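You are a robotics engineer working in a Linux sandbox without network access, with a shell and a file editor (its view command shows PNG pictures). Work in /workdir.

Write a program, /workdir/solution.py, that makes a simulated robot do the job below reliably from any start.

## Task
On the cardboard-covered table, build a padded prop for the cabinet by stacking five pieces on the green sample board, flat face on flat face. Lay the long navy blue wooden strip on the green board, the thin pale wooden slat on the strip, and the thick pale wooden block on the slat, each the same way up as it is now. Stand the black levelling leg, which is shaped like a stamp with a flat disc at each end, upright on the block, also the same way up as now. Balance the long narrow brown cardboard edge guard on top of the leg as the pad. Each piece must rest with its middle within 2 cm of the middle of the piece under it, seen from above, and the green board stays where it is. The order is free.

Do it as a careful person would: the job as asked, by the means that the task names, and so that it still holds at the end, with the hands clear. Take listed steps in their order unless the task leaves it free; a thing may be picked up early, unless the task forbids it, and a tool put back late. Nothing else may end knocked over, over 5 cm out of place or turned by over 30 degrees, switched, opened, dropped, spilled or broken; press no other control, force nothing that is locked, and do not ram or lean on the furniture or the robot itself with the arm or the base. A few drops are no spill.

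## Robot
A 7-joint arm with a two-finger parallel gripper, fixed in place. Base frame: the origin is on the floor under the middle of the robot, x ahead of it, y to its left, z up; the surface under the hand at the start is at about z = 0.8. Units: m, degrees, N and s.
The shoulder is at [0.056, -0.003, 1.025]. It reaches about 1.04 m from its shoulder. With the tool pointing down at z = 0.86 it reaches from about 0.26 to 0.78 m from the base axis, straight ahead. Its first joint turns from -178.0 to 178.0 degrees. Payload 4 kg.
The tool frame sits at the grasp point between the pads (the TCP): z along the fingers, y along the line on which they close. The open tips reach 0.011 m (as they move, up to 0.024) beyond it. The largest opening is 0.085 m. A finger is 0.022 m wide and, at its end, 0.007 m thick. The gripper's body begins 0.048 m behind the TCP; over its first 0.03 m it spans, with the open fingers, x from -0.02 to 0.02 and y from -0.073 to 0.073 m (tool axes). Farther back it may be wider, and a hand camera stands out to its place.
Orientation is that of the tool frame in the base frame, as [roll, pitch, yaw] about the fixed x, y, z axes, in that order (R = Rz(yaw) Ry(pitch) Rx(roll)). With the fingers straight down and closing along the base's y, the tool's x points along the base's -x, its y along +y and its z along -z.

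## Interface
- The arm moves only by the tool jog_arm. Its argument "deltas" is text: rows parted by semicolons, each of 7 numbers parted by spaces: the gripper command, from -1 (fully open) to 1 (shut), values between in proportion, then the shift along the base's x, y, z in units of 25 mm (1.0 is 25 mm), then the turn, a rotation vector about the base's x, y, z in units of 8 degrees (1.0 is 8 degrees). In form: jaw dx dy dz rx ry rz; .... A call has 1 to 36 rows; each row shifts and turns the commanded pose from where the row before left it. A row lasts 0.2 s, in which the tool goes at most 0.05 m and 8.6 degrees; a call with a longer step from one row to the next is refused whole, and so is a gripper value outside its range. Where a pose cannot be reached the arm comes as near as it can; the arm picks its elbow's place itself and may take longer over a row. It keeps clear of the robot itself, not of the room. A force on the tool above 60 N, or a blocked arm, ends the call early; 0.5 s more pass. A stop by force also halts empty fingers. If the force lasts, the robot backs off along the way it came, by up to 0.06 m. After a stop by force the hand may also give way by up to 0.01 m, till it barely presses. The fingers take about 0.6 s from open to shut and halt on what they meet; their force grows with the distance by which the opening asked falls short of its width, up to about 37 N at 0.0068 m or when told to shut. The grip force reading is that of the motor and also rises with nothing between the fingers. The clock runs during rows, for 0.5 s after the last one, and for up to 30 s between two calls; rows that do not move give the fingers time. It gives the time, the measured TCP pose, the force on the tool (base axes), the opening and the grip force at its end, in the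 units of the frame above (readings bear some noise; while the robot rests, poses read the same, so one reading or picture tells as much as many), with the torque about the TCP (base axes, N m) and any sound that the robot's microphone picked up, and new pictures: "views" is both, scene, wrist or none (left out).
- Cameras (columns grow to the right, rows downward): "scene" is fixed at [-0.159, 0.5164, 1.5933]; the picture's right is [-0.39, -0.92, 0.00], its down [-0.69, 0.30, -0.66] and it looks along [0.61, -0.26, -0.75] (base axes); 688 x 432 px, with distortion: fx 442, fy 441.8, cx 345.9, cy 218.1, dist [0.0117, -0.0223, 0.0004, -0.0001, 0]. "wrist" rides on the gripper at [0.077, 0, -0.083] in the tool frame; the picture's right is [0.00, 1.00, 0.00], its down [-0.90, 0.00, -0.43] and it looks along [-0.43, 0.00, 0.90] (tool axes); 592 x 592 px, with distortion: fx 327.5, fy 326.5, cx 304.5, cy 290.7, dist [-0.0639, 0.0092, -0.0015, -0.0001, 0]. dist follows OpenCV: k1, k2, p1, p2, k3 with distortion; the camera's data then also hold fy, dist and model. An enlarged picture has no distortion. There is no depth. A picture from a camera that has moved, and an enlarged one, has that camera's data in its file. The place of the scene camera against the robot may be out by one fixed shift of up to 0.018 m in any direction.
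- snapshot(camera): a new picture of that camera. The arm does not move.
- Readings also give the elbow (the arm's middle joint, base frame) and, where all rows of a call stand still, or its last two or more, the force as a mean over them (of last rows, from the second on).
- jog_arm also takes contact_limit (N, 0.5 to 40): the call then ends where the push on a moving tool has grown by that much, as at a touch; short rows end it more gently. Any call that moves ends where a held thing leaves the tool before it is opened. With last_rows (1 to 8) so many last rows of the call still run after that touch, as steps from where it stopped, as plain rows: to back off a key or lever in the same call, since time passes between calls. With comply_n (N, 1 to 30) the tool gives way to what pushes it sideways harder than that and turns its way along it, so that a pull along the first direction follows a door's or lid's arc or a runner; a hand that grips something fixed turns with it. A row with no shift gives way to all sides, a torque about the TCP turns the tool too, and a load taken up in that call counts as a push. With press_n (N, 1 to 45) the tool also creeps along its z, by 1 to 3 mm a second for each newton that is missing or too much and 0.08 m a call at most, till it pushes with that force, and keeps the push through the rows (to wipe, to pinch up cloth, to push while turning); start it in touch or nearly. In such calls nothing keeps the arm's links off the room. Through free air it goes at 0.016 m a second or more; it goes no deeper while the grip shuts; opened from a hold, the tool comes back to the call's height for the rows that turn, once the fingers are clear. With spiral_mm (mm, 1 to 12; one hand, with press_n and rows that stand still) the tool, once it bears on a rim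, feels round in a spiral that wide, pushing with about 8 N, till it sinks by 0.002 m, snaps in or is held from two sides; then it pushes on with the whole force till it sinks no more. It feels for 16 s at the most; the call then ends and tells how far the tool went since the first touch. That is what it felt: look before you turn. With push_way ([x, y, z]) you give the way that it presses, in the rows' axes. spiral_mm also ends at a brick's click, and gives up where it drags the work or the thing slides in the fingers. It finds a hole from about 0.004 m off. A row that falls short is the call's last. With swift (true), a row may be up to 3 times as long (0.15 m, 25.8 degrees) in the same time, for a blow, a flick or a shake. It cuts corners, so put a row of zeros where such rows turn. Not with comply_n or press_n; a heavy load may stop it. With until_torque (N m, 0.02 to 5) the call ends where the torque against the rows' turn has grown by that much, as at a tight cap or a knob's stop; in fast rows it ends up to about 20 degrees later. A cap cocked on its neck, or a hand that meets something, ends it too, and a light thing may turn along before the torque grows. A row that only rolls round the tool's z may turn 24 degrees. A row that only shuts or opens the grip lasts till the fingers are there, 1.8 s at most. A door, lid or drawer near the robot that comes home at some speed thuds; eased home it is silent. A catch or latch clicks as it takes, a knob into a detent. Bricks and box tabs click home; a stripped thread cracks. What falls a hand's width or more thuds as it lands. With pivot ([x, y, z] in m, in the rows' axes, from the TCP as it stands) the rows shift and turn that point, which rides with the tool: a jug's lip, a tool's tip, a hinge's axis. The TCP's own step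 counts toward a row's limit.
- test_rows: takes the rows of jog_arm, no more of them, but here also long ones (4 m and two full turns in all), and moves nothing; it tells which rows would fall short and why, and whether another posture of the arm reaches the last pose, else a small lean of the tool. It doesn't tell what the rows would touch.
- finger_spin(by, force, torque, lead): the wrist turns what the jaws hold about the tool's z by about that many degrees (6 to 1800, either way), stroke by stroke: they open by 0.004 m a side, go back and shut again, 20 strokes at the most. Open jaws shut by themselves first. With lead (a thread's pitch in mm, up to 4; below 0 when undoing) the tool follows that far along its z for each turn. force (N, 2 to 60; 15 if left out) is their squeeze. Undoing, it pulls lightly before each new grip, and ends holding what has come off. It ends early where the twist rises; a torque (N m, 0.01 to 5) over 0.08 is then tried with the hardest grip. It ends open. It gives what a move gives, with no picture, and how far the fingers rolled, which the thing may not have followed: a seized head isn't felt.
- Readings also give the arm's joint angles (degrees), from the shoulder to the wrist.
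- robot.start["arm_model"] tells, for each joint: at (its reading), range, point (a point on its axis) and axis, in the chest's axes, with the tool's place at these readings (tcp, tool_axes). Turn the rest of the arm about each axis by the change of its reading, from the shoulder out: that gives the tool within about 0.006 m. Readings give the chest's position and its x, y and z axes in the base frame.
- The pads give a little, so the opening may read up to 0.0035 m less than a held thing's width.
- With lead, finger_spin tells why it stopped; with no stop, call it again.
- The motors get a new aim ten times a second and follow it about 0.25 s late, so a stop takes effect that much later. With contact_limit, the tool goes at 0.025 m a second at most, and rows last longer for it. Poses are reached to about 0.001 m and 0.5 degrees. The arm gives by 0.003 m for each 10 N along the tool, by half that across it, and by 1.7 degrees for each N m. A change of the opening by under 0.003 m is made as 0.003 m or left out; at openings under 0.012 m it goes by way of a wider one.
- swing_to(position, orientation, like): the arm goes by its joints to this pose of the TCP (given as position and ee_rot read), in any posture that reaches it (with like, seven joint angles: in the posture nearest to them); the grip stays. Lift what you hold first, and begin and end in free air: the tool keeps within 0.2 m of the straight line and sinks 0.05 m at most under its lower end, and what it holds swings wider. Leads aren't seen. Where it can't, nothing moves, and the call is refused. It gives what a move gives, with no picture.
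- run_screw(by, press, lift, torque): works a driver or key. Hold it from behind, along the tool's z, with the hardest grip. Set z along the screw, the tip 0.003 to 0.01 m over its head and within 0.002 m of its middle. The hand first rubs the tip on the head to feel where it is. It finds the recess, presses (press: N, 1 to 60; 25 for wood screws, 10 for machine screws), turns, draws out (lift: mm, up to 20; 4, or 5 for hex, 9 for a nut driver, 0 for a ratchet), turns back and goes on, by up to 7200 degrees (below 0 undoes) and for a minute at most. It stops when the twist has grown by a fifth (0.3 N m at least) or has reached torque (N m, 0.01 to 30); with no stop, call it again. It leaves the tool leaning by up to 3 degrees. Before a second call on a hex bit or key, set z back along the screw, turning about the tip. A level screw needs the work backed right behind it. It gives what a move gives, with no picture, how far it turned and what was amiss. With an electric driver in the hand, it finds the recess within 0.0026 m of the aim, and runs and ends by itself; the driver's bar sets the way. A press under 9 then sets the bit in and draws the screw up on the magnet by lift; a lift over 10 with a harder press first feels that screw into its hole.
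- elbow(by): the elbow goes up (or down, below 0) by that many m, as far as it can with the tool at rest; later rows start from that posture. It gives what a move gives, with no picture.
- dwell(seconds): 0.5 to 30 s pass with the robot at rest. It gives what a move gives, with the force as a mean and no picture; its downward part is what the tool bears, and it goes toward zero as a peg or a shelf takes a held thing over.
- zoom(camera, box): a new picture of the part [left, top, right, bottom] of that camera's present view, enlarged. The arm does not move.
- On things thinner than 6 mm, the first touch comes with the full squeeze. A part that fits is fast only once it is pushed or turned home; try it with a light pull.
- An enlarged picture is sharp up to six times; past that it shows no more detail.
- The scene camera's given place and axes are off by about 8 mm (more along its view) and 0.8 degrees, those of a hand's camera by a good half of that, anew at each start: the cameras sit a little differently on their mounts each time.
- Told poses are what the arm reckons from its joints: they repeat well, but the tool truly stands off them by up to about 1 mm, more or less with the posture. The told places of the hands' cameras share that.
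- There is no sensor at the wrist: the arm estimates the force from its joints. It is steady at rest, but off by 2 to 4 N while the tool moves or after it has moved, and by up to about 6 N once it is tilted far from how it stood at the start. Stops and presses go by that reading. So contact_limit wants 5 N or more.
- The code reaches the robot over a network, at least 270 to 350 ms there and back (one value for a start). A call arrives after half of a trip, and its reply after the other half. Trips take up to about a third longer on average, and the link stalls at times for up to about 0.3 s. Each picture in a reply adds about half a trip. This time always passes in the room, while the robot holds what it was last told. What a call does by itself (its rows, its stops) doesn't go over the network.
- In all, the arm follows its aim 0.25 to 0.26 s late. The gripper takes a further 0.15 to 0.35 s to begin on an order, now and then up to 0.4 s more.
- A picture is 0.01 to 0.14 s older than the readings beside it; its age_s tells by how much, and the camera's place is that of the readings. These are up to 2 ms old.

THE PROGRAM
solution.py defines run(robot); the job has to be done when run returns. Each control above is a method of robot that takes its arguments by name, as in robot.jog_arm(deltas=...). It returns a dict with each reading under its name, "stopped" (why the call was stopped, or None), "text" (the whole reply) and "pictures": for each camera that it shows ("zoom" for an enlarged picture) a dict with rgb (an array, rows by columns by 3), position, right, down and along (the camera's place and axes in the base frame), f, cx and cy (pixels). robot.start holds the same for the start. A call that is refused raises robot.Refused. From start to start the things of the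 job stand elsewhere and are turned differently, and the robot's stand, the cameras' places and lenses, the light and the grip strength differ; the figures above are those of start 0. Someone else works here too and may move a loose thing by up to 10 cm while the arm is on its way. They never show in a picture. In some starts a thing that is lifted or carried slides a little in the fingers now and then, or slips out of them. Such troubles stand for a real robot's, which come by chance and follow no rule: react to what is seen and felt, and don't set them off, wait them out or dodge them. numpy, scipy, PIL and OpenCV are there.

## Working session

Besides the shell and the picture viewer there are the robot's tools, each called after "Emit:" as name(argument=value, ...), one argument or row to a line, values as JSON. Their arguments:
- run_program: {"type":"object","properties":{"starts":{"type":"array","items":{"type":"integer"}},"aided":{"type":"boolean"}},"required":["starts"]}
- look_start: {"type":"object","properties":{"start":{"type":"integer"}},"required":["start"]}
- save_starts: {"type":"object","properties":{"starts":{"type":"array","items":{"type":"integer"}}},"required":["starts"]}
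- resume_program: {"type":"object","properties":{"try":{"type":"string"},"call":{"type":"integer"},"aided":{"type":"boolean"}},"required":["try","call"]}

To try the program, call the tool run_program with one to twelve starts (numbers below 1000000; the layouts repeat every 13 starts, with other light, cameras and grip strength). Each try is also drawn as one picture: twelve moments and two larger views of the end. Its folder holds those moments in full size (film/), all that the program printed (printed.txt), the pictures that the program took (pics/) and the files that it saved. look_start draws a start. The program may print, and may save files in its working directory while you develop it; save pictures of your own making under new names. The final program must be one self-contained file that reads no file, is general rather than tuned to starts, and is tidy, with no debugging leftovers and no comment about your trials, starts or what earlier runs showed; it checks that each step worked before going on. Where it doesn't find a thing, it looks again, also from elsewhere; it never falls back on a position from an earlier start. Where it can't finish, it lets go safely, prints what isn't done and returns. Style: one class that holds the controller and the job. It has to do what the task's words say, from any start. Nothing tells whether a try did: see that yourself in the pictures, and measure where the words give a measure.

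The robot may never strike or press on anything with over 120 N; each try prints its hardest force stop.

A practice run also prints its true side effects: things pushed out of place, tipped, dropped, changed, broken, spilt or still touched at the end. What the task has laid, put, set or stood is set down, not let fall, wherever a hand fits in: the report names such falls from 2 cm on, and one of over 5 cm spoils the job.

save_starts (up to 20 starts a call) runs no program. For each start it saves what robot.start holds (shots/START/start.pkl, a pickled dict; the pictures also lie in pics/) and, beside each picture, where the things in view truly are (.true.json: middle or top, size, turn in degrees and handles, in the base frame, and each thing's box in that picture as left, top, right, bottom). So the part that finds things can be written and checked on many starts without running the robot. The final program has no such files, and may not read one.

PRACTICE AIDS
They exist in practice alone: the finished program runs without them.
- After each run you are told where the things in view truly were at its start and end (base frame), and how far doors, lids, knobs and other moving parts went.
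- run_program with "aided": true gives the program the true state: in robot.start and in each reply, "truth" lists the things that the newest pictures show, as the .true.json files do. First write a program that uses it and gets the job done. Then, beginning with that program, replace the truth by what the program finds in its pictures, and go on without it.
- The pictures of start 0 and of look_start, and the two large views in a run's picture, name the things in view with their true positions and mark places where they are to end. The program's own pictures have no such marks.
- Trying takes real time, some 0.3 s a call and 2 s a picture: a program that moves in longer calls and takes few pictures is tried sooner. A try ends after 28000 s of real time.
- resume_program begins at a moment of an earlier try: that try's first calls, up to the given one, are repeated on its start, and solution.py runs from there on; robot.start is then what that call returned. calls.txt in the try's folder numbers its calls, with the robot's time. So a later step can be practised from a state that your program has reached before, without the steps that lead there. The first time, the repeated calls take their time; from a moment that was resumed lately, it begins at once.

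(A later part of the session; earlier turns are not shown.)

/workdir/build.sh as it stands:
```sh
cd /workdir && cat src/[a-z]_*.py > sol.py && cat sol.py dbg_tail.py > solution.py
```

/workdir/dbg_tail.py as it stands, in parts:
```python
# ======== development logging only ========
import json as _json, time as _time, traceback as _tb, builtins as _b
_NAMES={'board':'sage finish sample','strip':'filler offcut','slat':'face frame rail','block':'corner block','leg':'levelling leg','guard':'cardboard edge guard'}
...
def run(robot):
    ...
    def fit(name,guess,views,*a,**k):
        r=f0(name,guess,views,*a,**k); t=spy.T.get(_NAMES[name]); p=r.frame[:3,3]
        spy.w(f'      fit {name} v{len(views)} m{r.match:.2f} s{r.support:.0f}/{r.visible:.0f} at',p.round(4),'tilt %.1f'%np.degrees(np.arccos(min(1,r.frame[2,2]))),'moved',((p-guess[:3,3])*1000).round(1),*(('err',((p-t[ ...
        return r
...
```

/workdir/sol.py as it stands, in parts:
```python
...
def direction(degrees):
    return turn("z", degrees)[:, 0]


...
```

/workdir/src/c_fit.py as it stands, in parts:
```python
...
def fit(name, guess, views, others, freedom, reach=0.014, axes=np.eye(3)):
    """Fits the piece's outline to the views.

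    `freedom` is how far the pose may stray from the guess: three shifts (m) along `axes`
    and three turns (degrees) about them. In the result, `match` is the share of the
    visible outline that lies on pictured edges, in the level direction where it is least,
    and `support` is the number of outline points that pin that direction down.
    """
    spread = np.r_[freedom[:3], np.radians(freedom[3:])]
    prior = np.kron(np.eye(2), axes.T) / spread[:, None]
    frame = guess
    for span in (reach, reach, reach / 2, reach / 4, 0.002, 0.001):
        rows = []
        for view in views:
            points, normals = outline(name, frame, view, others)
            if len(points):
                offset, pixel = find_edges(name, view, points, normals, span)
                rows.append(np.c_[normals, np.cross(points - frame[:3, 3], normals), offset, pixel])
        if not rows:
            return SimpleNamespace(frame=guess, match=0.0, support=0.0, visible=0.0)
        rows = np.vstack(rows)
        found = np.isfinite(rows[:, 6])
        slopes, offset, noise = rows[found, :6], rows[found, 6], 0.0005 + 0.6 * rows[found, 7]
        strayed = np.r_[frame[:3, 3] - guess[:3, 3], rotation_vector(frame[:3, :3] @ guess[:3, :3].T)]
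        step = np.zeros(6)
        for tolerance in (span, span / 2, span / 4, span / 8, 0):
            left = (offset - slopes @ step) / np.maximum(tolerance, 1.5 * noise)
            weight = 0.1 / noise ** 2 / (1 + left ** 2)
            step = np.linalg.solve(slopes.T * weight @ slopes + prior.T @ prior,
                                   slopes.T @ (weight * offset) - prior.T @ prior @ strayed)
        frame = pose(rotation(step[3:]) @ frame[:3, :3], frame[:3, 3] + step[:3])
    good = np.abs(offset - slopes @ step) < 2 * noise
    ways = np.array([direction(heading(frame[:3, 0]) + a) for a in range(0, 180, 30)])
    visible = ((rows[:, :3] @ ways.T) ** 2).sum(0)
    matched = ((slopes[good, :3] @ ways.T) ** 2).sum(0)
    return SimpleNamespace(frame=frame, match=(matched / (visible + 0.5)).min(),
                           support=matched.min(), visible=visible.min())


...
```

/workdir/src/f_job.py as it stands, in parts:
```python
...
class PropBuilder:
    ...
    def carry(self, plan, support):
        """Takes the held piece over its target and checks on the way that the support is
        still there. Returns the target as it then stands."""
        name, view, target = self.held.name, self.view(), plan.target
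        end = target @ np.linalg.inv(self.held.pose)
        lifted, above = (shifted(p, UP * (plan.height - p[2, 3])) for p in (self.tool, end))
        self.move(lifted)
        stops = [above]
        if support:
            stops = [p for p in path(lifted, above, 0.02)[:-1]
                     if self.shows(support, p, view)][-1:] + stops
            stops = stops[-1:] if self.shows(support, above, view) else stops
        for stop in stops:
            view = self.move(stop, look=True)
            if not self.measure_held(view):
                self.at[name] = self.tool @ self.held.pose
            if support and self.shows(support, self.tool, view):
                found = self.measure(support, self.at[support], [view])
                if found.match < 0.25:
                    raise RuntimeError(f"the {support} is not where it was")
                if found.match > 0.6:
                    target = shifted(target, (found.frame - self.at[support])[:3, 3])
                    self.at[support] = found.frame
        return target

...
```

View /workdir/runs/008_start0/film.png

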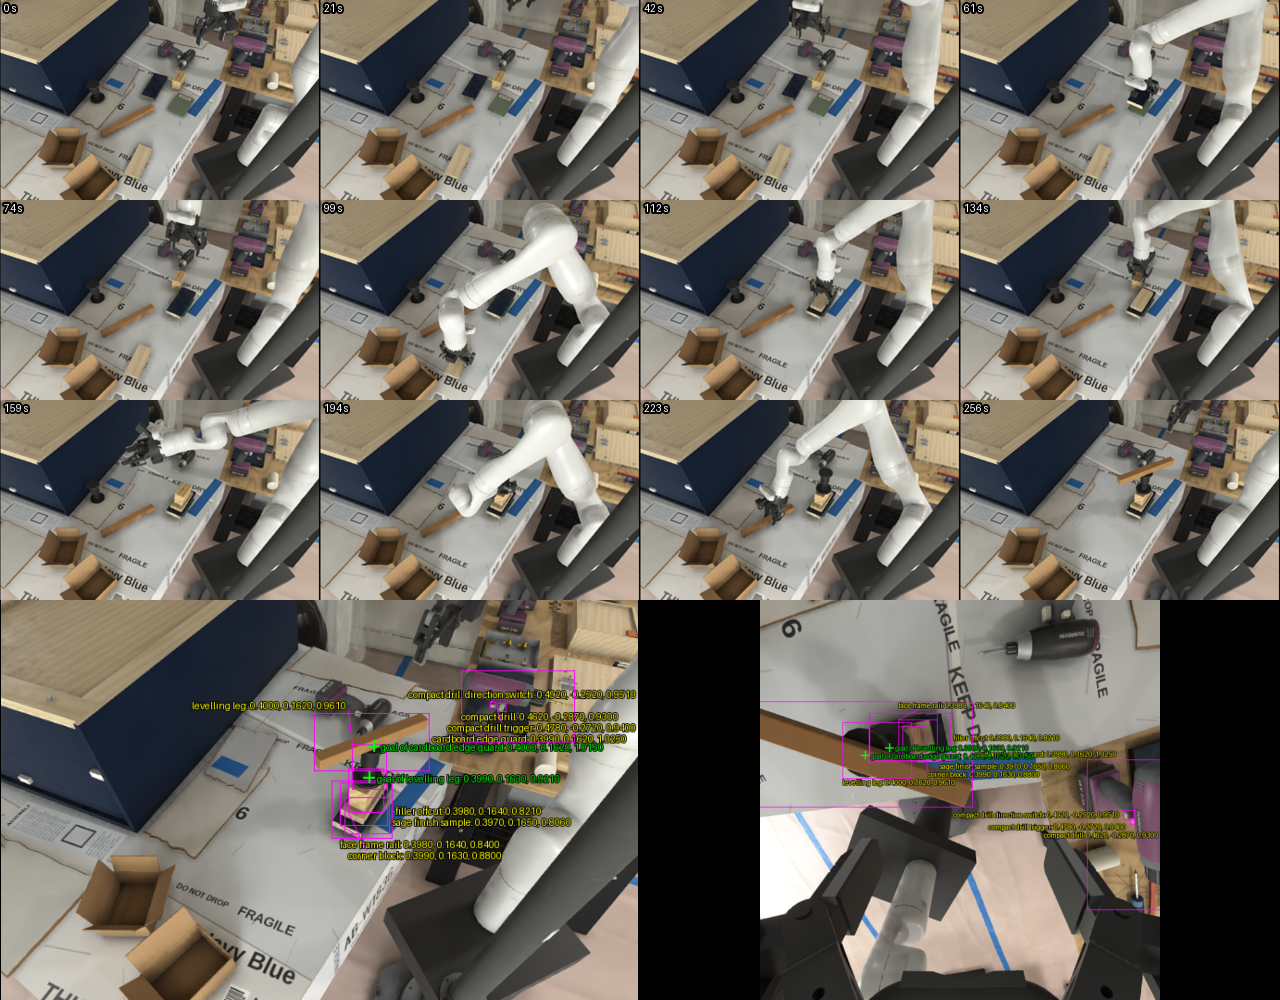

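```bash
cd /workdir && cut -c1-175 runs/008_start0/trace.txt | sed 's/, /,/g' | awk '/fit|PLAN|PRINT|set_down|swing/' | cut -c1-160 | tail -n +13
```

```text
      fit block v6 m0.20 s15/54 at [ 0.5683 -0.2552  0.8301] tilt 0.0 moved [-4.7 -3.3 -0.8] err [ 3.130e+01 -3.682e+02  1.000e-01] 0
      fit leg v6 m0.98 s130/133 at [0.5954 0.542  0.8531] tilt 0.1 moved [-1.6  1.9  1.1] err [ 2.4  2.  -1.9] 0
      fit leg v6 m0.16 s8/49 at [0.0116 0.2083 0.8514] tilt 0.0 moved [ 6.6  0.2 -0.5] err [-581.4 -331.7   -3.6] 0
      fit leg v6 m0.98 s130/133 at [0.5954 0.542  0.8531] tilt 0.1 moved [18.4 25.9  1.1] err [ 2.4  2.  -1.9] 0
      fit guard v6 m0.88 s62/65 at [0.4004 0.4367 0.8103] tilt 0.2 moved [-0.6 -3.4 -3.6] err [ 0.4  1.7 -2.7] 0
      fit guard v6 m0.04 s3/70 at [0.4018 0.4303 0.8101] tilt 0.1 moved [-7.1 22.2 -3.8] err [ 1.8 -4.7 -2.9] 0
      fit guard v6 m0.08 s5/63 at [0.3948 0.4608 0.8104] tilt 0.2 moved [  1.9 -11.3  -3.5] err [-5.2 25.8 -2.6] 0
PLAN strip: strip(r0.56 yaw109 lean-15 > r0.38 yaw101 lean-15 z0.810 up0.07 c1.0/2.3)
8 pick/swing 41.6 [0.482,0.2058,1.1395] [-180.0,-0.1,134.9] J [25,22,-2,62,1,96,109] F [0.6,-1.5,0.3] 0.0853 0.0  
      fit strip v1 m0.98 s25/25 at [0.5613 0.2427 0.8087] tilt 0.2 moved [-1.3  0.5  0.7] err [ 0.3  1.7 -0.3] 0
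      fit strip v1 m0.98 s22/22 at [0.561  0.2426 0.8094] tilt 0.1 moved [-0.3 -0.   0.7] err [-0.   1.6  0.4] 0
      fit strip v1 m0.84 s19/20 at [0.5611 0.243  0.8092] tilt 0.1 moved [ 0.1  0.3 -0.1] err [ 0.1  2.  -0.8] 0
      fit strip v1 m0.78 s19/20 at [0.4798 0.2046 0.8956] tilt 0.3 moved [ 0.   0.1 -0.1] err [-0.2  1.6 -0.4] 0
      fit board v1 m0.52 s8/12 at [0.3977 0.1648 0.804 ] tilt 0.0 moved [-0.6 -0.6 -0.1] err [ 0.7 -0.2 -2. ] 0
      fit strip v1 m0.73 s19/21 at [0.3985 0.165  0.8947] tilt 0.2 moved [ 0.1 -0.2 -0.1] err [ 0.5  2.  -0.3] 0
18 set_down/move 62.6 [0.3965,0.1671,0.8541] [179.8,15.2,127.5] J [43,25,6,118,20,38,73] F [-2.3,0.7,-1.6] 0.076 36.7  
19 set_down 67.2 [0.3965,0.1677,0.831] [179.8,15.0,127.4] J [44,28,7,119,22,34,72] F [-1.8,-0.2,-2.0] 0.076 36.9 stopped in row 18: the force on the tool change
20 set_down/let_go/set_opening 68.9 [0.3965,0.1677,0.831] [179.8,15.0,127.4] J [44,28,7,119,22,34,72] F [-1.9,0.4,-1.0] 0.0853 0.1  
      fit strip v1 m0.91 s25/25 at [0.3983 0.1661 0.8206] tilt 0.0 moved [-0.   0.6  1. ] err [ 0.3  1.1 -0.4] 0
PLAN slat: slat(r0.48 yaw-118 lean-0 > r0.38 yaw-79 lean0 z0.830 up0.03 c0.0/0.4)
22 pick/swing/rise 74.0 [0.388,0.1921,1.1398] [-179.8,-0.3,127.8] J [32,9,2,79,-1,92,98] F [-1.7,0.3,0.1] 0.0853 0.0  
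23 pick/swing 85.9 [0.1915,0.4512,1.1397] [180.0,0.0,-44.8] J [75,22,2,62,-1,96,-118] F [-1.3,1.2,-0.8] 0.0853 0.1  
      fit slat v1 m0.98 s32/32 at [0.1945 0.4576 0.8086] tilt 0.1 moved [ 0.6 -0.5  1.1] err [ 0.5  1.6 -0.4] 90
      fit slat v1 m0.78 s23/29 at [0.1953 0.457  0.8094] tilt 0.0 moved [ 0.9 -0.6  0.8] err [1.3 1.  0.4] 90
      fit slat v1 m0.88 s24/26 at [0.1954 0.4572 0.8098] tilt 0.2 moved [0.2 0.2 0.3] err [ 0.4  1.2 -0.2] 90
      fit slat v1 m0.98 s26/26 at [0.3985 0.1666 0.8701] tilt 0.3 moved [ 0.1 -0.   0.1] err [1.5 0.6 0.1] 90
      fit strip v1 m0.96 s13/13 at [0.3994 0.1649 0.8209] tilt 0.0 moved [ 1.1 -1.2  0.3] err [ 1.4 -0.1 -0.1] 0
32 set_down/move 106.8 [0.3989,0.1645,0.877] [-179.5,-0.1,-52.8] J [30,22,6,115,-4,43,-75] F [0.6,0.8,-0.8] 0.0601 36.6  
33 set_down 111.8 [0.3991,0.1643,0.8535] [179.9,0.0,-52.8] J [30,25,6,116,-4,40,-74] F [0.3,1.1,-0.3] 0.0601 36.5 stopped in row 21: the force on the tool chang
34 set_down/let_go/set_opening 113.6 [0.3991,0.1643,0.8535] [179.9,0.0,-52.8] J [30,25,6,116,-4,39,-74] F [0.4,1.0,-0.7] 0.0853 0.1  
      fit slat v1 m0.98 s32/32 at [0.3995 0.1643 0.8409] tilt 0.0 moved [ 0.1 -0.6  1. ] err [1.5 0.3 0.9] 90
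PLAN block: block(r0.49 yaw-58 lean-0 > r0.38 yaw-79 lean-0 z0.850 up0.03 c0.0/0.2)
36 pick/swing/rise 118.4 [0.4022,0.1659,1.1408] [-180.0,-0.1,-52.8] J [32,9,7,79,-1,92,-77] F [0.4,1.9,0.2] 0.0853 0.0  
37 pick/swing 120.4 [0.5175,0.1083,1.1399] [180.0,0.3,-44.8] J [13,22,0,62,0,96,-58] F [-1.6,-1.4,0.3] 0.0853 0.0  
      fit block v1 m0.98 s29/29 at [0.5381 0.1136 0.8287] tilt 0.0 moved [-0.4  0.   0.4] err [ 1.1  0.6 -1.3] 0
      fit block v1 m0.98 s26/26 at [0.5381 0.1139 0.829 ] tilt 0.1 moved [-0.   0.3  0.4] err [ 1.1  0.9 -1. ] 0
      fit block v1 m0.87 s23/23 at [0.5386 0.1143 0.8294] tilt 0.5 moved [0.4 0.3 0.4] err [ 0.6  0.3 -0.6] 0
      fit block v1 m0.89 s21/23 at [0.3994 0.1642 0.9109] tilt 0.3 moved [-0.2  0.1 -0.1] err [ 0.4  1.2 -1.1] 0
      fit slat v1 m0.97 s14/14 at [0.3996 0.1644 0.8411] tilt 0.0 moved [0.1 0.1 0.2] err [1.6 0.4 1.1] 90
46 set_down/move 139.8 [0.4,0.1633,0.9235] [179.7,0.7,-52.9] J [26,18,1,110,-1,53,-77] F [-1.4,0.3,-1.0] 0.044 37.2  
47 set_down 144.9 [0.4001,0.163,0.8977] [-180.0,0.4,-53.5] J [26,20,1,112,-1,48,-78] F [-0.1,0.8,0.6] 0.044 36.5 stopped in row 21: the force on the tool change
48 set_down/let_go/set_opening 146.8 [0.3999,0.1632,0.8977] [-179.6,0.6,-53.5] J [26,20,1,113,-2,47,-77] F [0.2,0.4,0.6] 0.0701 0.1  
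      fit block v1 m0.68 s22/28 at [0.4001 0.1629 0.8804] tilt 0.0 moved [ 0.5 -1.5 -0.2] err [ 1.1 -0.1  0.4] 0
PLAN leg: leg(r0.76 yaw12 lean66 > r0.38 yaw-83 lean66 z0.910 up0.03 c0.5/1.4)
50 pick/swing/rise 151.7 [0.4024,0.1633,1.1405] [179.8,0.1,-53.6] J [26,9,1,79,0,92,-79] F [1.4,1.1,-2.6] 0.0701 0.0  
51 pick/swing 158.5 [0.4467,0.3911,1.1305] [-180.0,-66.0,57.1] J [32,4,-2,123,65,-24,-53] F [-1.8,-1.4,0.3] 0.0701 0.0  
      fit leg v1 m0.98 s21/21 at [0.5937 0.5416 0.8545] tilt 0.1 moved [-1.7 -0.4  1.4] err [ 0.7  1.6 -0.5] 0
      fit leg v1 m0.89 s21/23 at [0.5931 0.541  0.8553] tilt 0.1 moved [-0.6 -0.5  0.8] err [0.1 1.  0.3] 0
      fit leg v1 m0.96 s11/11 at [0.5928 0.5415 0.8551] tilt 0.3 moved [ 0.1  0.2 -0.2] err [-0.2  1.5  0.1] 0
      fit leg v1 m0.96 s11/11 at [0.4093 0.1821 0.9902] tilt 0.6 moved [-0.4  1.   0.2] err [0.3 0.1 0.2] 0
      fit block v1 m0.27 s3/7 at [0.3922 0.1576 0.8804] tilt 0.0 moved [-7.9 -5.3 -0. ] err [-6.8 -5.4  0.4] 0
      fit leg v1 m0.91 s11/11 at [0.3996 0.1642 0.9912] tilt 1.0 moved [-0.3  0.5  0.1] err [-0.4  1.2  0.2] 0
61 set_down/move 186.6 [0.3977,0.1666,1.005] [179.1,-65.7,-55.4] J [66,34,1,105,-130,-90,34] F [-3.4,-0.1,3.1] 0.0375 37.0  
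62 set_down 191.8 [0.3977,0.1667,0.9803] [179.8,-66.2,-56.0] J [66,37,1,107,-129,-87,30] F [-1.0,0.5,2.9] 0.0375 36.8 stopped in row 21: the force on the tool c
63 set_down/let_go/set_opening 193.7 [0.3976,0.1666,0.9802] [179.6,-65.9,-55.9] J [66,37,1,107,-129,-87,31] F [-1.0,1.0,1.2] 0.0853 0.0  
      fit leg v1 m0.98 s21/21 at [0.4005 0.1622 0.9614] tilt 0.1 moved [ 0.4 -0.7 -0.1] err [0.5 0.2 0.4] 0
PLAN guard: guard(r0.55 yaw52 lean24 > r0.37 yaw72 lean24 z1.012 up0.03 c0.7/0.8)
65 pick/swing/rise 197.9 [0.4037,0.2898,1.1305] [179.5,-65.6,-55.8] J [73,38,5,70,-130,-111,57] F [0.8,-0.2,0.7] 0.0853 0.0  
66 pick/swing 211.6 [0.3532,0.3676,1.14] [-179.8,0.0,102.8] J [53,22,3,62,-1,96,53] F [0.9,0.9,-2.7] 0.0853 0.1  
      fit guard v1 m0.95 s9/9 at [0.4    0.4358 0.8116] tilt 0.2 moved [-0.4 -0.9  1.4] err [-0.   0.8 -1.4] 0
      fit guard v1 m0.89 s4/4 at [0.4001 0.4355 0.8125] tilt 0.2 moved [ 0.1 -0.3  0.9] err [ 0.1  0.5 -0.5] 0
      fit guard v1 m0.00 s0/0 at [0.4003 0.4355 0.8122] tilt 0.2 moved [ 0.2  0.  -0.3] err [ 0.3  0.5 -0.8] 0
      fit guard v1 m0.00 s0/0 at [0.4007 0.1622 1.0547] tilt 0.2 moved [ 0.1 -0.  -0.1] err [ 0.7  0.2 -1.3] 0
75 set_down/move 233.0 [0.4016,0.1563,1.067] [-179.5,-24.6,96.5] J [9,8,5,99,-26,76,100] F [1.3,0.8,1.0] 0.0273 36.7  
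76 set_down 237.8 [0.4004,0.1552,1.0405] [180.0,-24.4,96.7] J [9,9,5,103,-27,71,102] F [1.1,-0.4,3.1] 0.0273 36.8 stopped in row 20: the force on the tool chang
77 set_down/let_go/set_opening 239.5 [0.4004,0.1552,1.0405] [179.7,-24.8,96.8] J [8,9,5,104,-27,71,103] F [1.5,-0.7,2.0] 0.0542 0.0  
      fit guard v1 m0.95 s9/9 at [0.3999 0.1626 1.0249] tilt 0.0 moved [-0.6  0.4 -0.5] err [ 0.9  0.6 -0.1] 0
79 take_stock/tour/swing 248.9 [0.3171,0.2662,1.1902] [-179.9,-7.1,26.2] J [39,4,-10,77,3,93,-22] F [-0.2,-1.1,-1.1] 0.0542 0.0  
      fit guard v3 m0.96 s29/30 at [0.4004 0.1628 1.0241] tilt 0.1 moved [ 0.5  0.3 -0.7] err [ 1.4  0.8 -0.9] 0
      fit leg v3 m0.84 s34/40 at [0.4019 0.1635 0.9611] tilt 0.2 moved [ 1.3  1.4 -0.3] err [1.9 1.5 0.1] 0
      fit block v3 m0.64 s30/47 at [0.4003 0.1641 0.8806] tilt 0.1 moved [0.2 1.2 0.1] err [1.3 1.1 0.6] 0
      fit slat v3 m0.95 s50/50 at [0.4003 0.1654 0.841 ] tilt 0.0 moved [ 0.7  1.  -0. ] err [2.3 1.4 1. ] 90
      fit strip v3 m0.52 s60/63 at [0.3998 0.1654 0.8208] tilt 0.0 moved [ 0.4  0.5 -0.1] err [ 1.8  1.4 -0.2] 0
      fit board v3 m0.18 s2/11 at [0.3985 0.1674 0.804 ] tilt 0.0 moved [0.2 1.9 0. ] err [ 1.5  2.4 -2. ] 0
PRINT The prop is built.
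```

```bash
cd /workdir && python3 - <<'E'
s=open('src/c_fit.py').read()
s=s.replace("match=0.0, support=0.0, visible=0.0)","overall=0.0, match=0.0, support=0.0, visible=0.0)")
s=s.replace("return SimpleNamespace(frame=frame, match=(matched / (visible + 0.5)).min(),","return SimpleNamespace(frame=frame, overall=good.sum() / len(rows),\n                           match=(matched / (visible + 0.5)).min(),")
s=s.replace('''In the result, `match` is the share of the
    visible outline that lies on pictured edges, in the level direction where it is least,
    and `support` is the number of outline points that pin that direction down.''','''In the result, `overall` is the share of the
    visible outline that lies on pictured edges, and `match` is that share in the level
    direction where it is least. `visible` and `support` count the outline points that
    could, and that do, pin the piece down in its worst direction.''')
open('src/c_fit.py','w').write(s)
s=open('src/f_job.py').read()
s=s.replace("if found.match < 0.25:","if found.overall < 0.3:").replace("                if found.match > 0.6:\n","                if found.match > 0.7:\n")
open('src/f_job.py','w').write(s)
s=open('dbg_tail.py').read()
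s=s.replace("m{r.match:.2f} s","m{r.match:.2f}/{r.overall:.2f} s").replace("import json as","np.set_printoptions(suppress=True)\nimport json as")
open('dbg_tail.py','w').write(s)
E
sh build.sh
```

```text
(no output)
```

Emit:
run_program(
  starts=[1,2,3,4,5,6,7,8,9,10,11,12],
  aided=true,
)

```text
start 1: the program ran to its end; ended at 278 s after 89 calls; force stops 0; side effects: none; picture: runs/009_start1/film.png
truly, at the start (base frame, m): filler offcut middle [0.63, 0.299, 0.809], turned -45.0 degrees; sage finish sample middle [0.344, 0.287, 0.806], turned -154.0 degrees; face frame rail middle [0.23, 0.492, 0.809], turned 45.0 degrees; corner block middle [0.57, 0.181, 0.83], turned -45.0 degrees; levelling leg middle [0.53, 0.666, 0.855], turned -33.0 degrees; cardboard edge guard middle [0.435, 0.47, 0.813], turned -77.0 degrees; compact drill direction switch middle [0.528, -0.216, 0.951], slid to 0.0 (shut 0.0, open 0.008); compact drill middle [0.498, -0.252, 0.93], turned -135.0 degrees; impact driver trigger middle [0.749, 0.057, 0.832], slid to -0.0 (shut 0.0, open 0.008); compact drill trigger middle [0.513, -0.236, 0.94], slid to -0.0 (shut 0.0, open 0.008); impact driver direction switch middle [0.754, 0.031, 0.835], slid to 0.0 (shut 0.0, open 0.008)
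truly, at the end (base frame, m): filler offcut middle [0.345, 0.287, 0.821], turned -64.0 degrees; sage finish sample middle [0.344, 0.287, 0.806], turned -154.0 degrees; face frame rail middle [0.346, 0.287, 0.84], turned 26.0 degrees; corner block middle [0.347, 0.287, 0.88], turned -64.0 degrees; levelling leg middle [0.348, 0.287, 0.961], turned 22.0 degrees; cardboard edge guard middle [0.348, 0.286, 1.025], turned -79.0 degrees
truly, parts that move: compact drill direction switch slides from 0 (shut) to 8 (open) mm: 0 at the start, 0 to 0 on the way, 0 at the end; impact driver trigger slides from 0 (shut) to 8 (open) mm: -0 at the start, -0 to -0 on the way, -0 at the end; compact drill trigger slides from 0 (shut) to 8 (open) mm: -0 at the start, -0 to -0 on the way, -0 at the end; impact driver direction switch slides from 0 (shut) to 8 (open) mm: 0 at the start, 0 to 0 on the way, 0 at the end; near hanging rail screw slides from 0 (shut) to 8 (open) mm: 0 at the start, 0 to 0 on the way, 0 at the end
89 The prop is built.
calls 90 real 866 gaps [2, 1, 3, 2, 1]

start 2: the program ran to its end; ended at 316 s after 102 calls; force stops 0; side effects: none; picture: runs/009_start2/film.png
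truly, at the start (base frame, m): filler offcut middle [0.633, 0.258, 0.809], turned -45.0 degrees; sage finish sample middle [0.472, 0.086, 0.806], turned -38.0 degrees; face frame rail middle [0.23, 0.421, 0.809], turned 45.0 degrees; corner block middle [0.613, 0.155, 0.83], turned -45.0 degrees; levelling leg middle [0.604, 0.499, 0.855], turned 137.0 degrees; cardboard edge guard middle [0.435, 0.4, 0.813], turned -77.0 degrees; small hardware box middle [0.196, 0.618, 0.849], turned -63.0 degrees
truly, at the end (base frame, m): filler offcut middle [0.472, 0.086, 0.821], turned -128.0 degrees; sage finish sample middle [0.472, 0.086, 0.806], turned -38.0 degrees; face frame rail middle [0.472, 0.086, 0.84], turned -38.0 degrees; corner block middle [0.471, 0.085, 0.88], turned -128.0 degrees; levelling leg middle [0.471, 0.085, 0.961], turned 39.0 degrees; cardboard edge guard middle [0.47, 0.084, 1.025], turned -83.0 degrees; compact drill direction switch middle [0.528, -0.287, 0.951], slid to 0.0 (shut 0.0, open 0.008); compact drill middle [0.498, -0.322, 0.93], turned -135.0 degrees; battery pack middle [0.53, -0.29, 0.822], turned -135.0 degrees
truly, parts that move: near hanging rail screw slides from 0 (shut) to 8 (open) mm: 0 at the start, 0 to 0 on the way, 0 at the end; impact driver trigger slides from 0 (shut) to 8 (open) mm: -0 at the start, -0 to -0 on the way, -0 at the end; impact driver direction switch slides from 0 (shut) to 8 (open) mm: 0 at the start, 0 to 0 on the way, 0 at the end; compact drill direction switch slides from 0 (shut) to 8 (open) mm: 0 at the start, 0 to 0 on the way, 0 at the end; compact drill trigger slides from 0 (shut) to 8 (open) mm: -0 at the start, -0 to -0 on the way, -0 at the end
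park block
102 The prop is built.
calls 103 real 948 gaps [0, 0, 2, 0, 1]

start 3: the program ran to its end; ended at 348 s after 114 calls; force stops 0; side effects: none; picture: runs/009_start3/film.png
truly, at the start (base frame, m): filler offcut middle [0.574, 0.362, 0.809], turned -45.0 degrees; sage finish sample middle [0.436, 0.254, 0.806], turned 127.0 degrees; face frame rail middle [0.194, 0.527, 0.809], turned 45.0 degrees; corner block middle [0.537, 0.184, 0.83], turned -45.0 degrees; levelling leg middle [0.496, 0.662, 0.855], turned 155.0 degrees; cardboard edge guard middle [0.399, 0.506, 0.813], turned -77.0 degrees; small hardware box middle [0.16, 0.724, 0.849], turned -63.0 degrees
truly, at the end (base frame, m): filler offcut middle [0.427, 0.251, 0.821], turned 37.0 degrees; sage finish sample middle [0.436, 0.254, 0.806], turned 127.0 degrees; face frame rail middle [0.427, 0.252, 0.84], turned 127.0 degrees; corner block middle [0.427, 0.253, 0.88], turned -143.0 degrees; levelling leg middle [0.422, 0.258, 0.961], turned -170.0 degrees; cardboard edge guard middle [0.423, 0.259, 1.025], turned -83.0 degrees; compact drill direction switch middle [0.492, -0.181, 0.951], slid to 0.0 (shut 0.0, open 0.008); compact drill middle [0.463, -0.216, 0.93], turned -135.0 degrees; compact drill trigger middle [0.478, -0.201, 0.94], slid to -0.0 (shut 0.0, open 0.008)
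truly, parts that move: compact drill direction switch slides from 0 (shut) to 8 (open) mm: 0 at the start, 0 to 0 on the way, 0 at the end; compact drill trigger slides from 0 (shut) to 8 (open) mm: -0 at the start, -0 to -0 on the way, -0 at the end; impact driver direction switch slides from 0 (shut) to 8 (open) mm: 0 at the start, 0 to 0 on the way, 0 at the end; impact driver trigger slides from 0 (shut) to 8 (open) mm: -0 at the start, -0 to -0 on the way, -0 at the end
park block
75 Looking again: the leg is not where it was.
113 The prop is built.
calls 114 real 1055 gaps [11, 1, 1, 7, 1]

start 4: the program ran to its end; ended at 307 s after 102 calls; force stops 0; side effects: none; picture: runs/009_start4/film.png
truly, at the start (base frame, m): filler offcut middle [0.614, 0.272, 0.809], turned -45.0 degrees; sage finish sample middle [0.34, 0.213, 0.806], turned 128.0 degrees; face frame rail middle [0.194, 0.456, 0.809], turned 45.0 degrees; corner block middle [0.496, 0.261, 0.83], turned -45.0 degrees; levelling leg middle [0.587, 0.514, 0.855], turned 42.0 degrees; cardboard edge guard middle [0.399, 0.435, 0.813], turned -77.0 degrees; compact drill direction switch middle [0.492, -0.252, 0.951], slid to 0.0 (shut 0.0, open 0.008); compact drill middle [0.463, -0.287, 0.93], turned -135.0 degrees; impact driver trigger middle [0.714, 0.022, 0.832], slid to -0.0 (shut 0.0, open 0.008); impact driver direction switch middle [0.719, -0.004, 0.835], slid to 0.0 (shut 0.0, open 0.008); impact driver middle [0.711, 0.045, 0.832], turned 125.0 degrees; compact drill trigger middle [0.478, -0.271, 0.94], slid to -0.0 (shut 0.0, open 0.008); battery pack middle [0.495, -0.254, 0.822], turned -135.0 degrees; battery pack middle [0.825, 0.07, 0.833],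 turned 125.0 degrees
truly, at the end (base frame, m): filler offcut middle [0.34, 0.213, 0.821], turned 38.0 degrees; sage finish sample middle [0.34, 0.213, 0.806], turned 128.0 degrees; face frame rail middle [0.34, 0.213, 0.84], turned 128.0 degrees; corner block middle [0.34, 0.213, 0.88], turned 38.0 degrees; levelling leg middle [0.34, 0.214, 0.961], turned -26.0 degrees; cardboard edge guard middle [0.34, 0.216, 1.025], turned -83.0 degrees; compact drill direction switch middle [0.492, -0.252, 0.951], slid to 0.0 (shut 0.0, open 0.008); compact drill middle [0.463, -0.287, 0.93], turned -135.0 degrees
truly, parts that move: compact drill direction switch slides from 0 (shut) to 8 (open) mm: 0 at the start, 0 to 0 on the way, 0 at the end; impact driver trigger slides from 0 (shut) to 8 (open) mm: -0 at the start, -0 to -0 on the way, -0 at the end; impact driver direction switch slides from 0 (shut) to 8 (open) mm: 0 at the start, 0 to 0 on the way, 0 at the end; compact drill trigger slides from 0 (shut) to 8 (open) mm: -0 at the start, -0 to -0 on the way, -0 at the end
park block
102 The prop is built.
calls 103 real 981 gaps [1, 1, 1, 1, 2]

start 5: the program ran to its end; ended at 260 s after 92 calls; force stops 0; side effects: none; picture: runs/009_start5/film.png
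truly, at the start (base frame, m): filler offcut middle [0.629, 0.335, 0.809], turned -45.0 degrees; sage finish sample middle [0.326, 0.302, 0.806], turned 25.0 degrees; face frame rail middle [0.23, 0.492, 0.809], turned 45.0 degrees; corner block middle [0.527, 0.123, 0.83], turned -45.0 degrees; levelling leg middle [0.593, 0.574, 0.855], turned 151.0 degrees; cardboard edge guard middle [0.435, 0.47, 0.813], turned -77.0 degrees
truly, at the end (base frame, m): filler offcut middle [0.326, 0.305, 0.821], turned -65.0 degrees; sage finish sample middle [0.326, 0.302, 0.806], turned 25.0 degrees; face frame rail middle [0.325, 0.306, 0.84], turned 25.0 degrees; corner block middle [0.326, 0.305, 0.88], turned -65.0 degrees; levelling leg middle [0.6, 0.545, 0.855], turned 163.0 degrees; cardboard edge guard middle [0.435, 0.47, 0.813], turned -77.0 degrees
truly, parts that move: compact drill direction switch slides from 0 (shut) to 8 (open) mm: 0 at the start, 0 to 0 on the way, 0 at the end; impact driver direction switch slides from 0 (shut) to 8 (open) mm: 0 at the start, 0 to 0 on the way, 0 at the end; impact driver trigger slides from 0 (shut) to 8 (open) mm: -0 at the start, -0 to -0 on the way, -0 at the end
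67 Looking again: the block is not where it was.
81 Putting back: something is in the way under the leg.
90 Stopping: the arm fell short of its aim.
90 Not done: the leg is not on the block; the guard is not on the leg.
calls 91 real 836 gaps [1, 2, 1]

start 6: the program ran to its end; ended at 314 s after 102 calls; force stops 0; side effects: none; picture: runs/009_start6/film.png
truly, at the start (base frame, m): filler offcut middle [0.76, 0.053, 0.809], turned -45.0 degrees; sage finish sample middle [0.571, -0.074, 0.806], turned -60.0 degrees; face frame rail middle [0.336, 0.244, 0.809], turned 45.0 degrees; corner block middle [0.7, -0.004, 0.83], turned -45.0 degrees; levelling leg middle [0.618, 0.4, 0.855], turned 179.0 degrees; cardboard edge guard middle [0.541, 0.223, 0.813], turned -77.0 degrees; small hardware box middle [0.302, 0.441, 0.849], turned -63.0 degrees; small hardware box middle [0.471, 0.491, 0.847], turned -23.0 degrees
truly, at the end (base frame, m): filler offcut middle [0.57, -0.075, 0.821], turned 31.0 degrees; sage finish sample middle [0.571, -0.074, 0.806], turned -60.0 degrees; face frame rail middle [0.571, -0.074, 0.84], turned 121.0 degrees; corner block middle [0.571, -0.074, 0.88], turned 31.0 degrees; levelling leg middle [0.571, -0.074, 0.961], turned 179.0 degrees; cardboard edge guard middle [0.572, -0.073, 1.025], turned -74.0 degrees; compact drill direction switch middle [0.634, -0.464, 0.951], slid to 0.0 (shut 0.0, open 0.008); compact drill middle [0.604, -0.499, 0.93], turned -135.0 degrees; compact drill trigger middle [0.62, -0.483, 0.94], slid to -0.0 (shut 0.0, open 0.008)
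truly, parts that move: compact drill direction switch slides from 0 (shut) to 8 (open) mm: 0 at the start, 0 to 0 on the way, 0 at the end; compact drill trigger slides from 0 (shut) to 8 (open) mm: -0 at the start, -0 to -0 on the way, -0 at the end; impact driver trigger slides from 0 (shut) to 8 (open) mm: -0 at the start, -0 to -0 on the way, -0 at the end; impact driver direction switch slides from 0 (shut) to 8 (open) mm: 0 at the start, 0 to 0 on the way, 0 at the end
park block
102 The prop is built.
calls 103 real 943 gaps [1, 1, 1, 1, 1]

start 7: the program ran to its end; ended at 286 s after 96 calls; force stops 0; side effects: none; picture: runs/009_start7/film.png
truly, at the start (base frame, m): filler offcut middle [0.588, 0.276, 0.809], turned -45.0 degrees; sage finish sample middle [0.312, 0.292, 0.806], turned 132.0 degrees; face frame rail middle [0.194, 0.456, 0.809], turned 45.0 degrees; corner block middle [0.538, 0.172, 0.83], turned -45.0 degrees; levelling leg middle [0.511, 0.593, 0.855], turned -19.0 degrees; cardboard edge guard middle [0.399, 0.435, 0.813], turned -77.0 degrees
truly, at the end (base frame, m): filler offcut middle [0.312, 0.291, 0.821], turned -93.0 degrees; sage finish sample middle [0.312, 0.292, 0.806], turned 132.0 degrees; face frame rail middle [0.311, 0.292, 0.84], turned -3.0 degrees; corner block middle [0.312, 0.291, 0.88], turned -93.0 degrees; levelling leg middle [0.312, 0.292, 0.961], turned -84.0 degrees; cardboard edge guard middle [0.312, 0.292, 1.025], turned -79.0 degrees
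truly, parts that move: impact driver trigger slides from 0 (shut) to 8 (open) mm: -0 at the start, -0 to -0 on the way, -0 at the end; impact driver direction switch slides from 0 (shut) to 8 (open) mm: 0 at the start, 0 to 0 on the way, 0 at the end; compact drill direction switch slides from 0 (shut) to 8 (open) mm: 0 at the start, 0 to 0 on the way, 0 at the end
44 Looking again: the block slipped out of the fingers.
96 The prop is built.
calls 97 real 880 gaps [1, 1, 2, 2, 0]

start 8: the program ran to its end; ended at 236 s after 81 calls; force stops 0; side effects: none; picture: runs/009_start8/film.png
truly, at the start (base frame, m): filler offcut middle [0.619, 0.336, 0.809], turned -45.0 degrees; sage finish sample middle [0.327, 0.296, 0.806], turned -47.0 degrees; face frame rail middle [0.194, 0.527, 0.809], turned 45.0 degrees; corner block middle [0.453, 0.173, 0.83], turned -45.0 degrees; levelling leg middle [0.586, 0.603, 0.855], turned 167.0 degrees; cardboard edge guard middle [0.399, 0.506, 0.813], turned -77.0 degrees
truly, at the end (base frame, m): filler offcut middle [0.328, 0.297, 0.821], turned 43.0 degrees; sage finish sample middle [0.327, 0.296, 0.806], turned -47.0 degrees; face frame rail middle [0.328, 0.296, 0.84], turned 133.0 degrees; corner block middle [0.329, 0.296, 0.88], turned 43.0 degrees; levelling leg middle [0.327, 0.296, 0.961], turned 105.0 degrees; cardboard edge guard middle [0.328, 0.298, 1.025], turned -77.0 degrees; compact drill direction switch middle [0.492, -0.181, 0.951], slid to 0.0 (shut 0.0, open 0.008); compact drill middle [0.463, -0.216, 0.93], turned -135.0 degrees
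truly, parts that move: compact drill direction switch slides from 0 (shut) to 8 (open) mm: 0 at the start, 0 to 0 on the way, 0 at the end; impact driver trigger slides from 0 (shut) to 8 (open) mm: -0 at the start, -0 to -0 on the way, -0 at the end; impact driver direction switch slides from 0 (shut) to 8 (open) mm: 0 at the start, 0 to 0 on the way, 0 at the end; compact drill trigger slides from 0 (shut) to 8 (open) mm: -0 at the start, -0 to -0 on the way, -0 at the end; near hanging rail screw slides from 0 (shut) to 8 (open) mm: 0 at the start, 0 to 0 on the way, 0 at the end
81 The prop is built.
calls 82 real 739 gaps [2, 1, 1, 1, 1]

start 9: the program ran to its end; ended at 323 s after 99 calls; force stops 0; side effects: none; picture: runs/009_start9/film.png
truly, at the start (base frame, m): filler offcut middle [0.619, 0.265, 0.809], turned -45.0 degrees; sage finish sample middle [0.359, 0.209, 0.806], turned 96.0 degrees; face frame rail middle [0.194, 0.456, 0.809], turned 45.0 degrees; corner block middle [0.486, 0.135, 0.83], turned -45.0 degrees; levelling leg middle [0.48, 0.616, 0.855], turned -164.0 degrees; cardboard edge guard middle [0.418, 0.393, 0.813], turned -77.0 degrees; small hardware box middle [0.16, 0.653, 0.849], turned -63.0 degrees
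truly, at the end (base frame, m): filler offcut middle [0.36, 0.209, 0.821], turned -84.0 degrees; sage finish sample middle [0.359, 0.209, 0.806], turned 96.0 degrees; face frame rail middle [0.359, 0.209, 0.84], turned 7.0 degrees; corner block middle [0.36, 0.208, 0.88], turned -84.0 degrees; levelling leg middle [0.359, 0.205, 0.961], turned 96.0 degrees; cardboard edge guard middle [0.36, 0.204, 1.025], turned -69.0 degrees; compact drill direction switch middle [0.492, -0.252, 0.951], slid to 0.0 (shut 0.0, open 0.008); compact drill middle [0.463, -0.287, 0.93], turned -135.0 degrees; compact drill trigger middle [0.478, -0.271, 0.94], slid to -0.0 (shut 0.0, open 0.008)
truly, parts that move: impact driver trigger slides from 0 (shut) to 8 (open) mm: -0 at the start, -0 to -0 on the way, -0 at the end; impact driver direction switch slides from 0 (shut) to 8 (open) mm: 0 at the start, 0 to 0 on the way, 0 at the end; near hanging rail screw slides from 0 (shut) to 8 (open) mm: 0 at the start, 0 to 0 on the way, 0 at the end; compact drill direction switch slides from 0 (shut) to 8 (open) mm: 0 at the start, 0 to 0 on the way, 0 at the end; compact drill trigger slides from 0 (shut) to 8 (open) mm: -0 at the start, -0 to -0 on the way, -0 at the end
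75 Looking again: the guard is not where it was.
99 The prop is built.
calls 100 real 1006 gaps [1, 1, 2, 3, 2]

start 10: the program ran to its end; ended at 270 s after 87 calls; force stops 0; side effects: none; picture: runs/009_start10/film.png
truly, at the start (base frame, m): filler offcut middle [0.605, 0.36, 0.809], turned -45.0 degrees; sage finish sample middle [0.387, 0.257, 0.806], turned 120.0 degrees; face frame rail middle [0.194, 0.527, 0.809], turned 45.0 degrees; corner block middle [0.498, 0.168, 0.83], turned -45.0 degrees; levelling leg middle [0.479, 0.646, 0.855], turned 158.0 degrees; cardboard edge guard middle [0.424, 0.497, 0.813], turned -77.0 degrees
truly, at the end (base frame, m): filler offcut middle [0.388, 0.256, 0.821], turned 30.0 degrees; sage finish sample middle [0.388, 0.257, 0.806], turned 120.0 degrees; face frame rail middle [0.388, 0.256, 0.84], turned 120.0 degrees; corner block middle [0.388, 0.255, 0.88], turned 30.0 degrees; levelling leg middle [0.391, 0.255, 0.961], turned 82.0 degrees; cardboard edge guard middle [0.39, 0.257, 1.025], turned -76.0 degrees; compact drill direction switch middle [0.492, -0.181, 0.951], slid to 0.0 (shut 0.0, open 0.008); compact drill middle [0.462, -0.216, 0.93], turned -135.0 degrees; compact drill trigger middle [0.478, -0.201, 0.94], slid to -0.0 (shut 0.0, open 0.008)
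truly, parts that move: impact driver trigger slides from 0 (shut) to 8 (open) mm: -0 at the start, -0 to -0 on the way, -0 at the end; impact driver direction switch slides from 0 (shut) to 8 (open) mm: 0 at the start, 0 to 0 on the way, 0 at the end; near hanging rail screw slides from 0 (shut) to 8 (open) mm: 0 at the start, 0 to 0 on the way, 0 at the end; compact drill direction switch slides from 0 (shut) to 8 (open) mm: 0 at the start, 0 to 0 on the way, 0 at the end; compact drill trigger slides from 0 (shut) to 8 (open) mm: -0 at the start, -0 to -0 on the way, -0 at the end
87 The prop is built.
calls 88 real 834 gaps [2, 0, 1, 4, 2]

start 11: the program ran to its end; ended at 313 s after 106 calls; force stops 0; side effects: none; picture: runs/009_start11/film.png
truly, at the start (base frame, m): filler offcut middle [0.654, 0.301, 0.809], turned -45.0 degrees; sage finish sample middle [0.377, 0.269, 0.806], turned -10.0 degrees; face frame rail middle [0.23, 0.492, 0.809], turned 45.0 degrees; corner block middle [0.617, 0.214, 0.83], turned -45.0 degrees; levelling leg middle [0.555, 0.592, 0.855], turned 166.0 degrees; cardboard edge guard middle [0.473, 0.446, 0.813], turned -77.0 degrees
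truly, at the end (base frame, m): filler offcut middle [0.378, 0.269, 0.821], turned -100.0 degrees; sage finish sample middle [0.377, 0.269, 0.806], turned -10.0 degrees; face frame rail middle [0.377, 0.269, 0.84], turned -10.0 degrees; corner block middle [0.376, 0.267, 0.88], turned -100.0 degrees; levelling leg middle [0.376, 0.267, 0.961], turned 95.0 degrees; cardboard edge guard middle [0.374, 0.269, 1.025], turned -71.0 degrees; compact drill direction switch middle [0.528, -0.216, 0.951], slid to 0.0 (shut 0.0, open 0.008); compact drill middle [0.498, -0.252, 0.93], turned -135.0 degrees
truly, parts that move: compact drill direction switch slides from 0 (shut) to 8 (open) mm: 0 at the start, 0 to 0 on the way, 0 at the end; impact driver direction switch slides from 0 (shut) to 8 (open) mm: 0 at the start, 0 to 0 on the way, 0 at the end; impact driver trigger slides from 0 (shut) to 8 (open) mm: -0 at the start, -0 to -0 on the way, -0 at the end
park block
83 Looking again: the guard is not where it was.
106 The prop is built.
calls 107 real 952 gaps [0, 1, 2, 0, 2]

start 12: the program ran to its end; ended at 283 s after 88 calls; force stops 0; side effects: none; picture: runs/009_start12/film.png
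truly, at the start (base frame, m): filler offcut middle [0.563, 0.269, 0.809], turned -45.0 degrees; sage finish sample middle [0.304, 0.259, 0.806], turned 10.0 degrees; face frame rail middle [0.194, 0.456, 0.809], turned 45.0 degrees; corner block middle [0.457, 0.224, 0.83], turned -45.0 degrees; levelling leg middle [0.537, 0.555, 0.855], turned 162.0 degrees; cardboard edge guard middle [0.399, 0.435, 0.813], turned -77.0 degrees
truly, at the end (base frame, m): filler offcut middle [0.305, 0.259, 0.821], turned -80.0 degrees; sage finish sample middle [0.304, 0.259, 0.806], turned 10.0 degrees; face frame rail middle [0.304, 0.26, 0.84], turned 10.0 degrees; corner block middle [0.305, 0.259, 0.88], turned -80.0 degrees; levelling leg middle [0.304, 0.258, 0.961], turned 95.0 degrees; cardboard edge guard middle [0.303, 0.257, 1.025], turned -81.0 degrees
truly, parts that move: near hanging rail screw slides from 0 (shut) to 8 (open) mm: 0 at the start, 0 to 0 on the way, 0 at the end; impact driver trigger slides from 0 (shut) to 8 (open) mm: -0 at the start, -0 to -0 on the way, -0 at the end; impact driver direction switch slides from 0 (shut) to 8 (open) mm: 0 at the start, 0 to 0 on the way, 0 at the end
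88 The prop is built.
calls 89 real 855 gaps [1, 1, 1, 1, 1]
```

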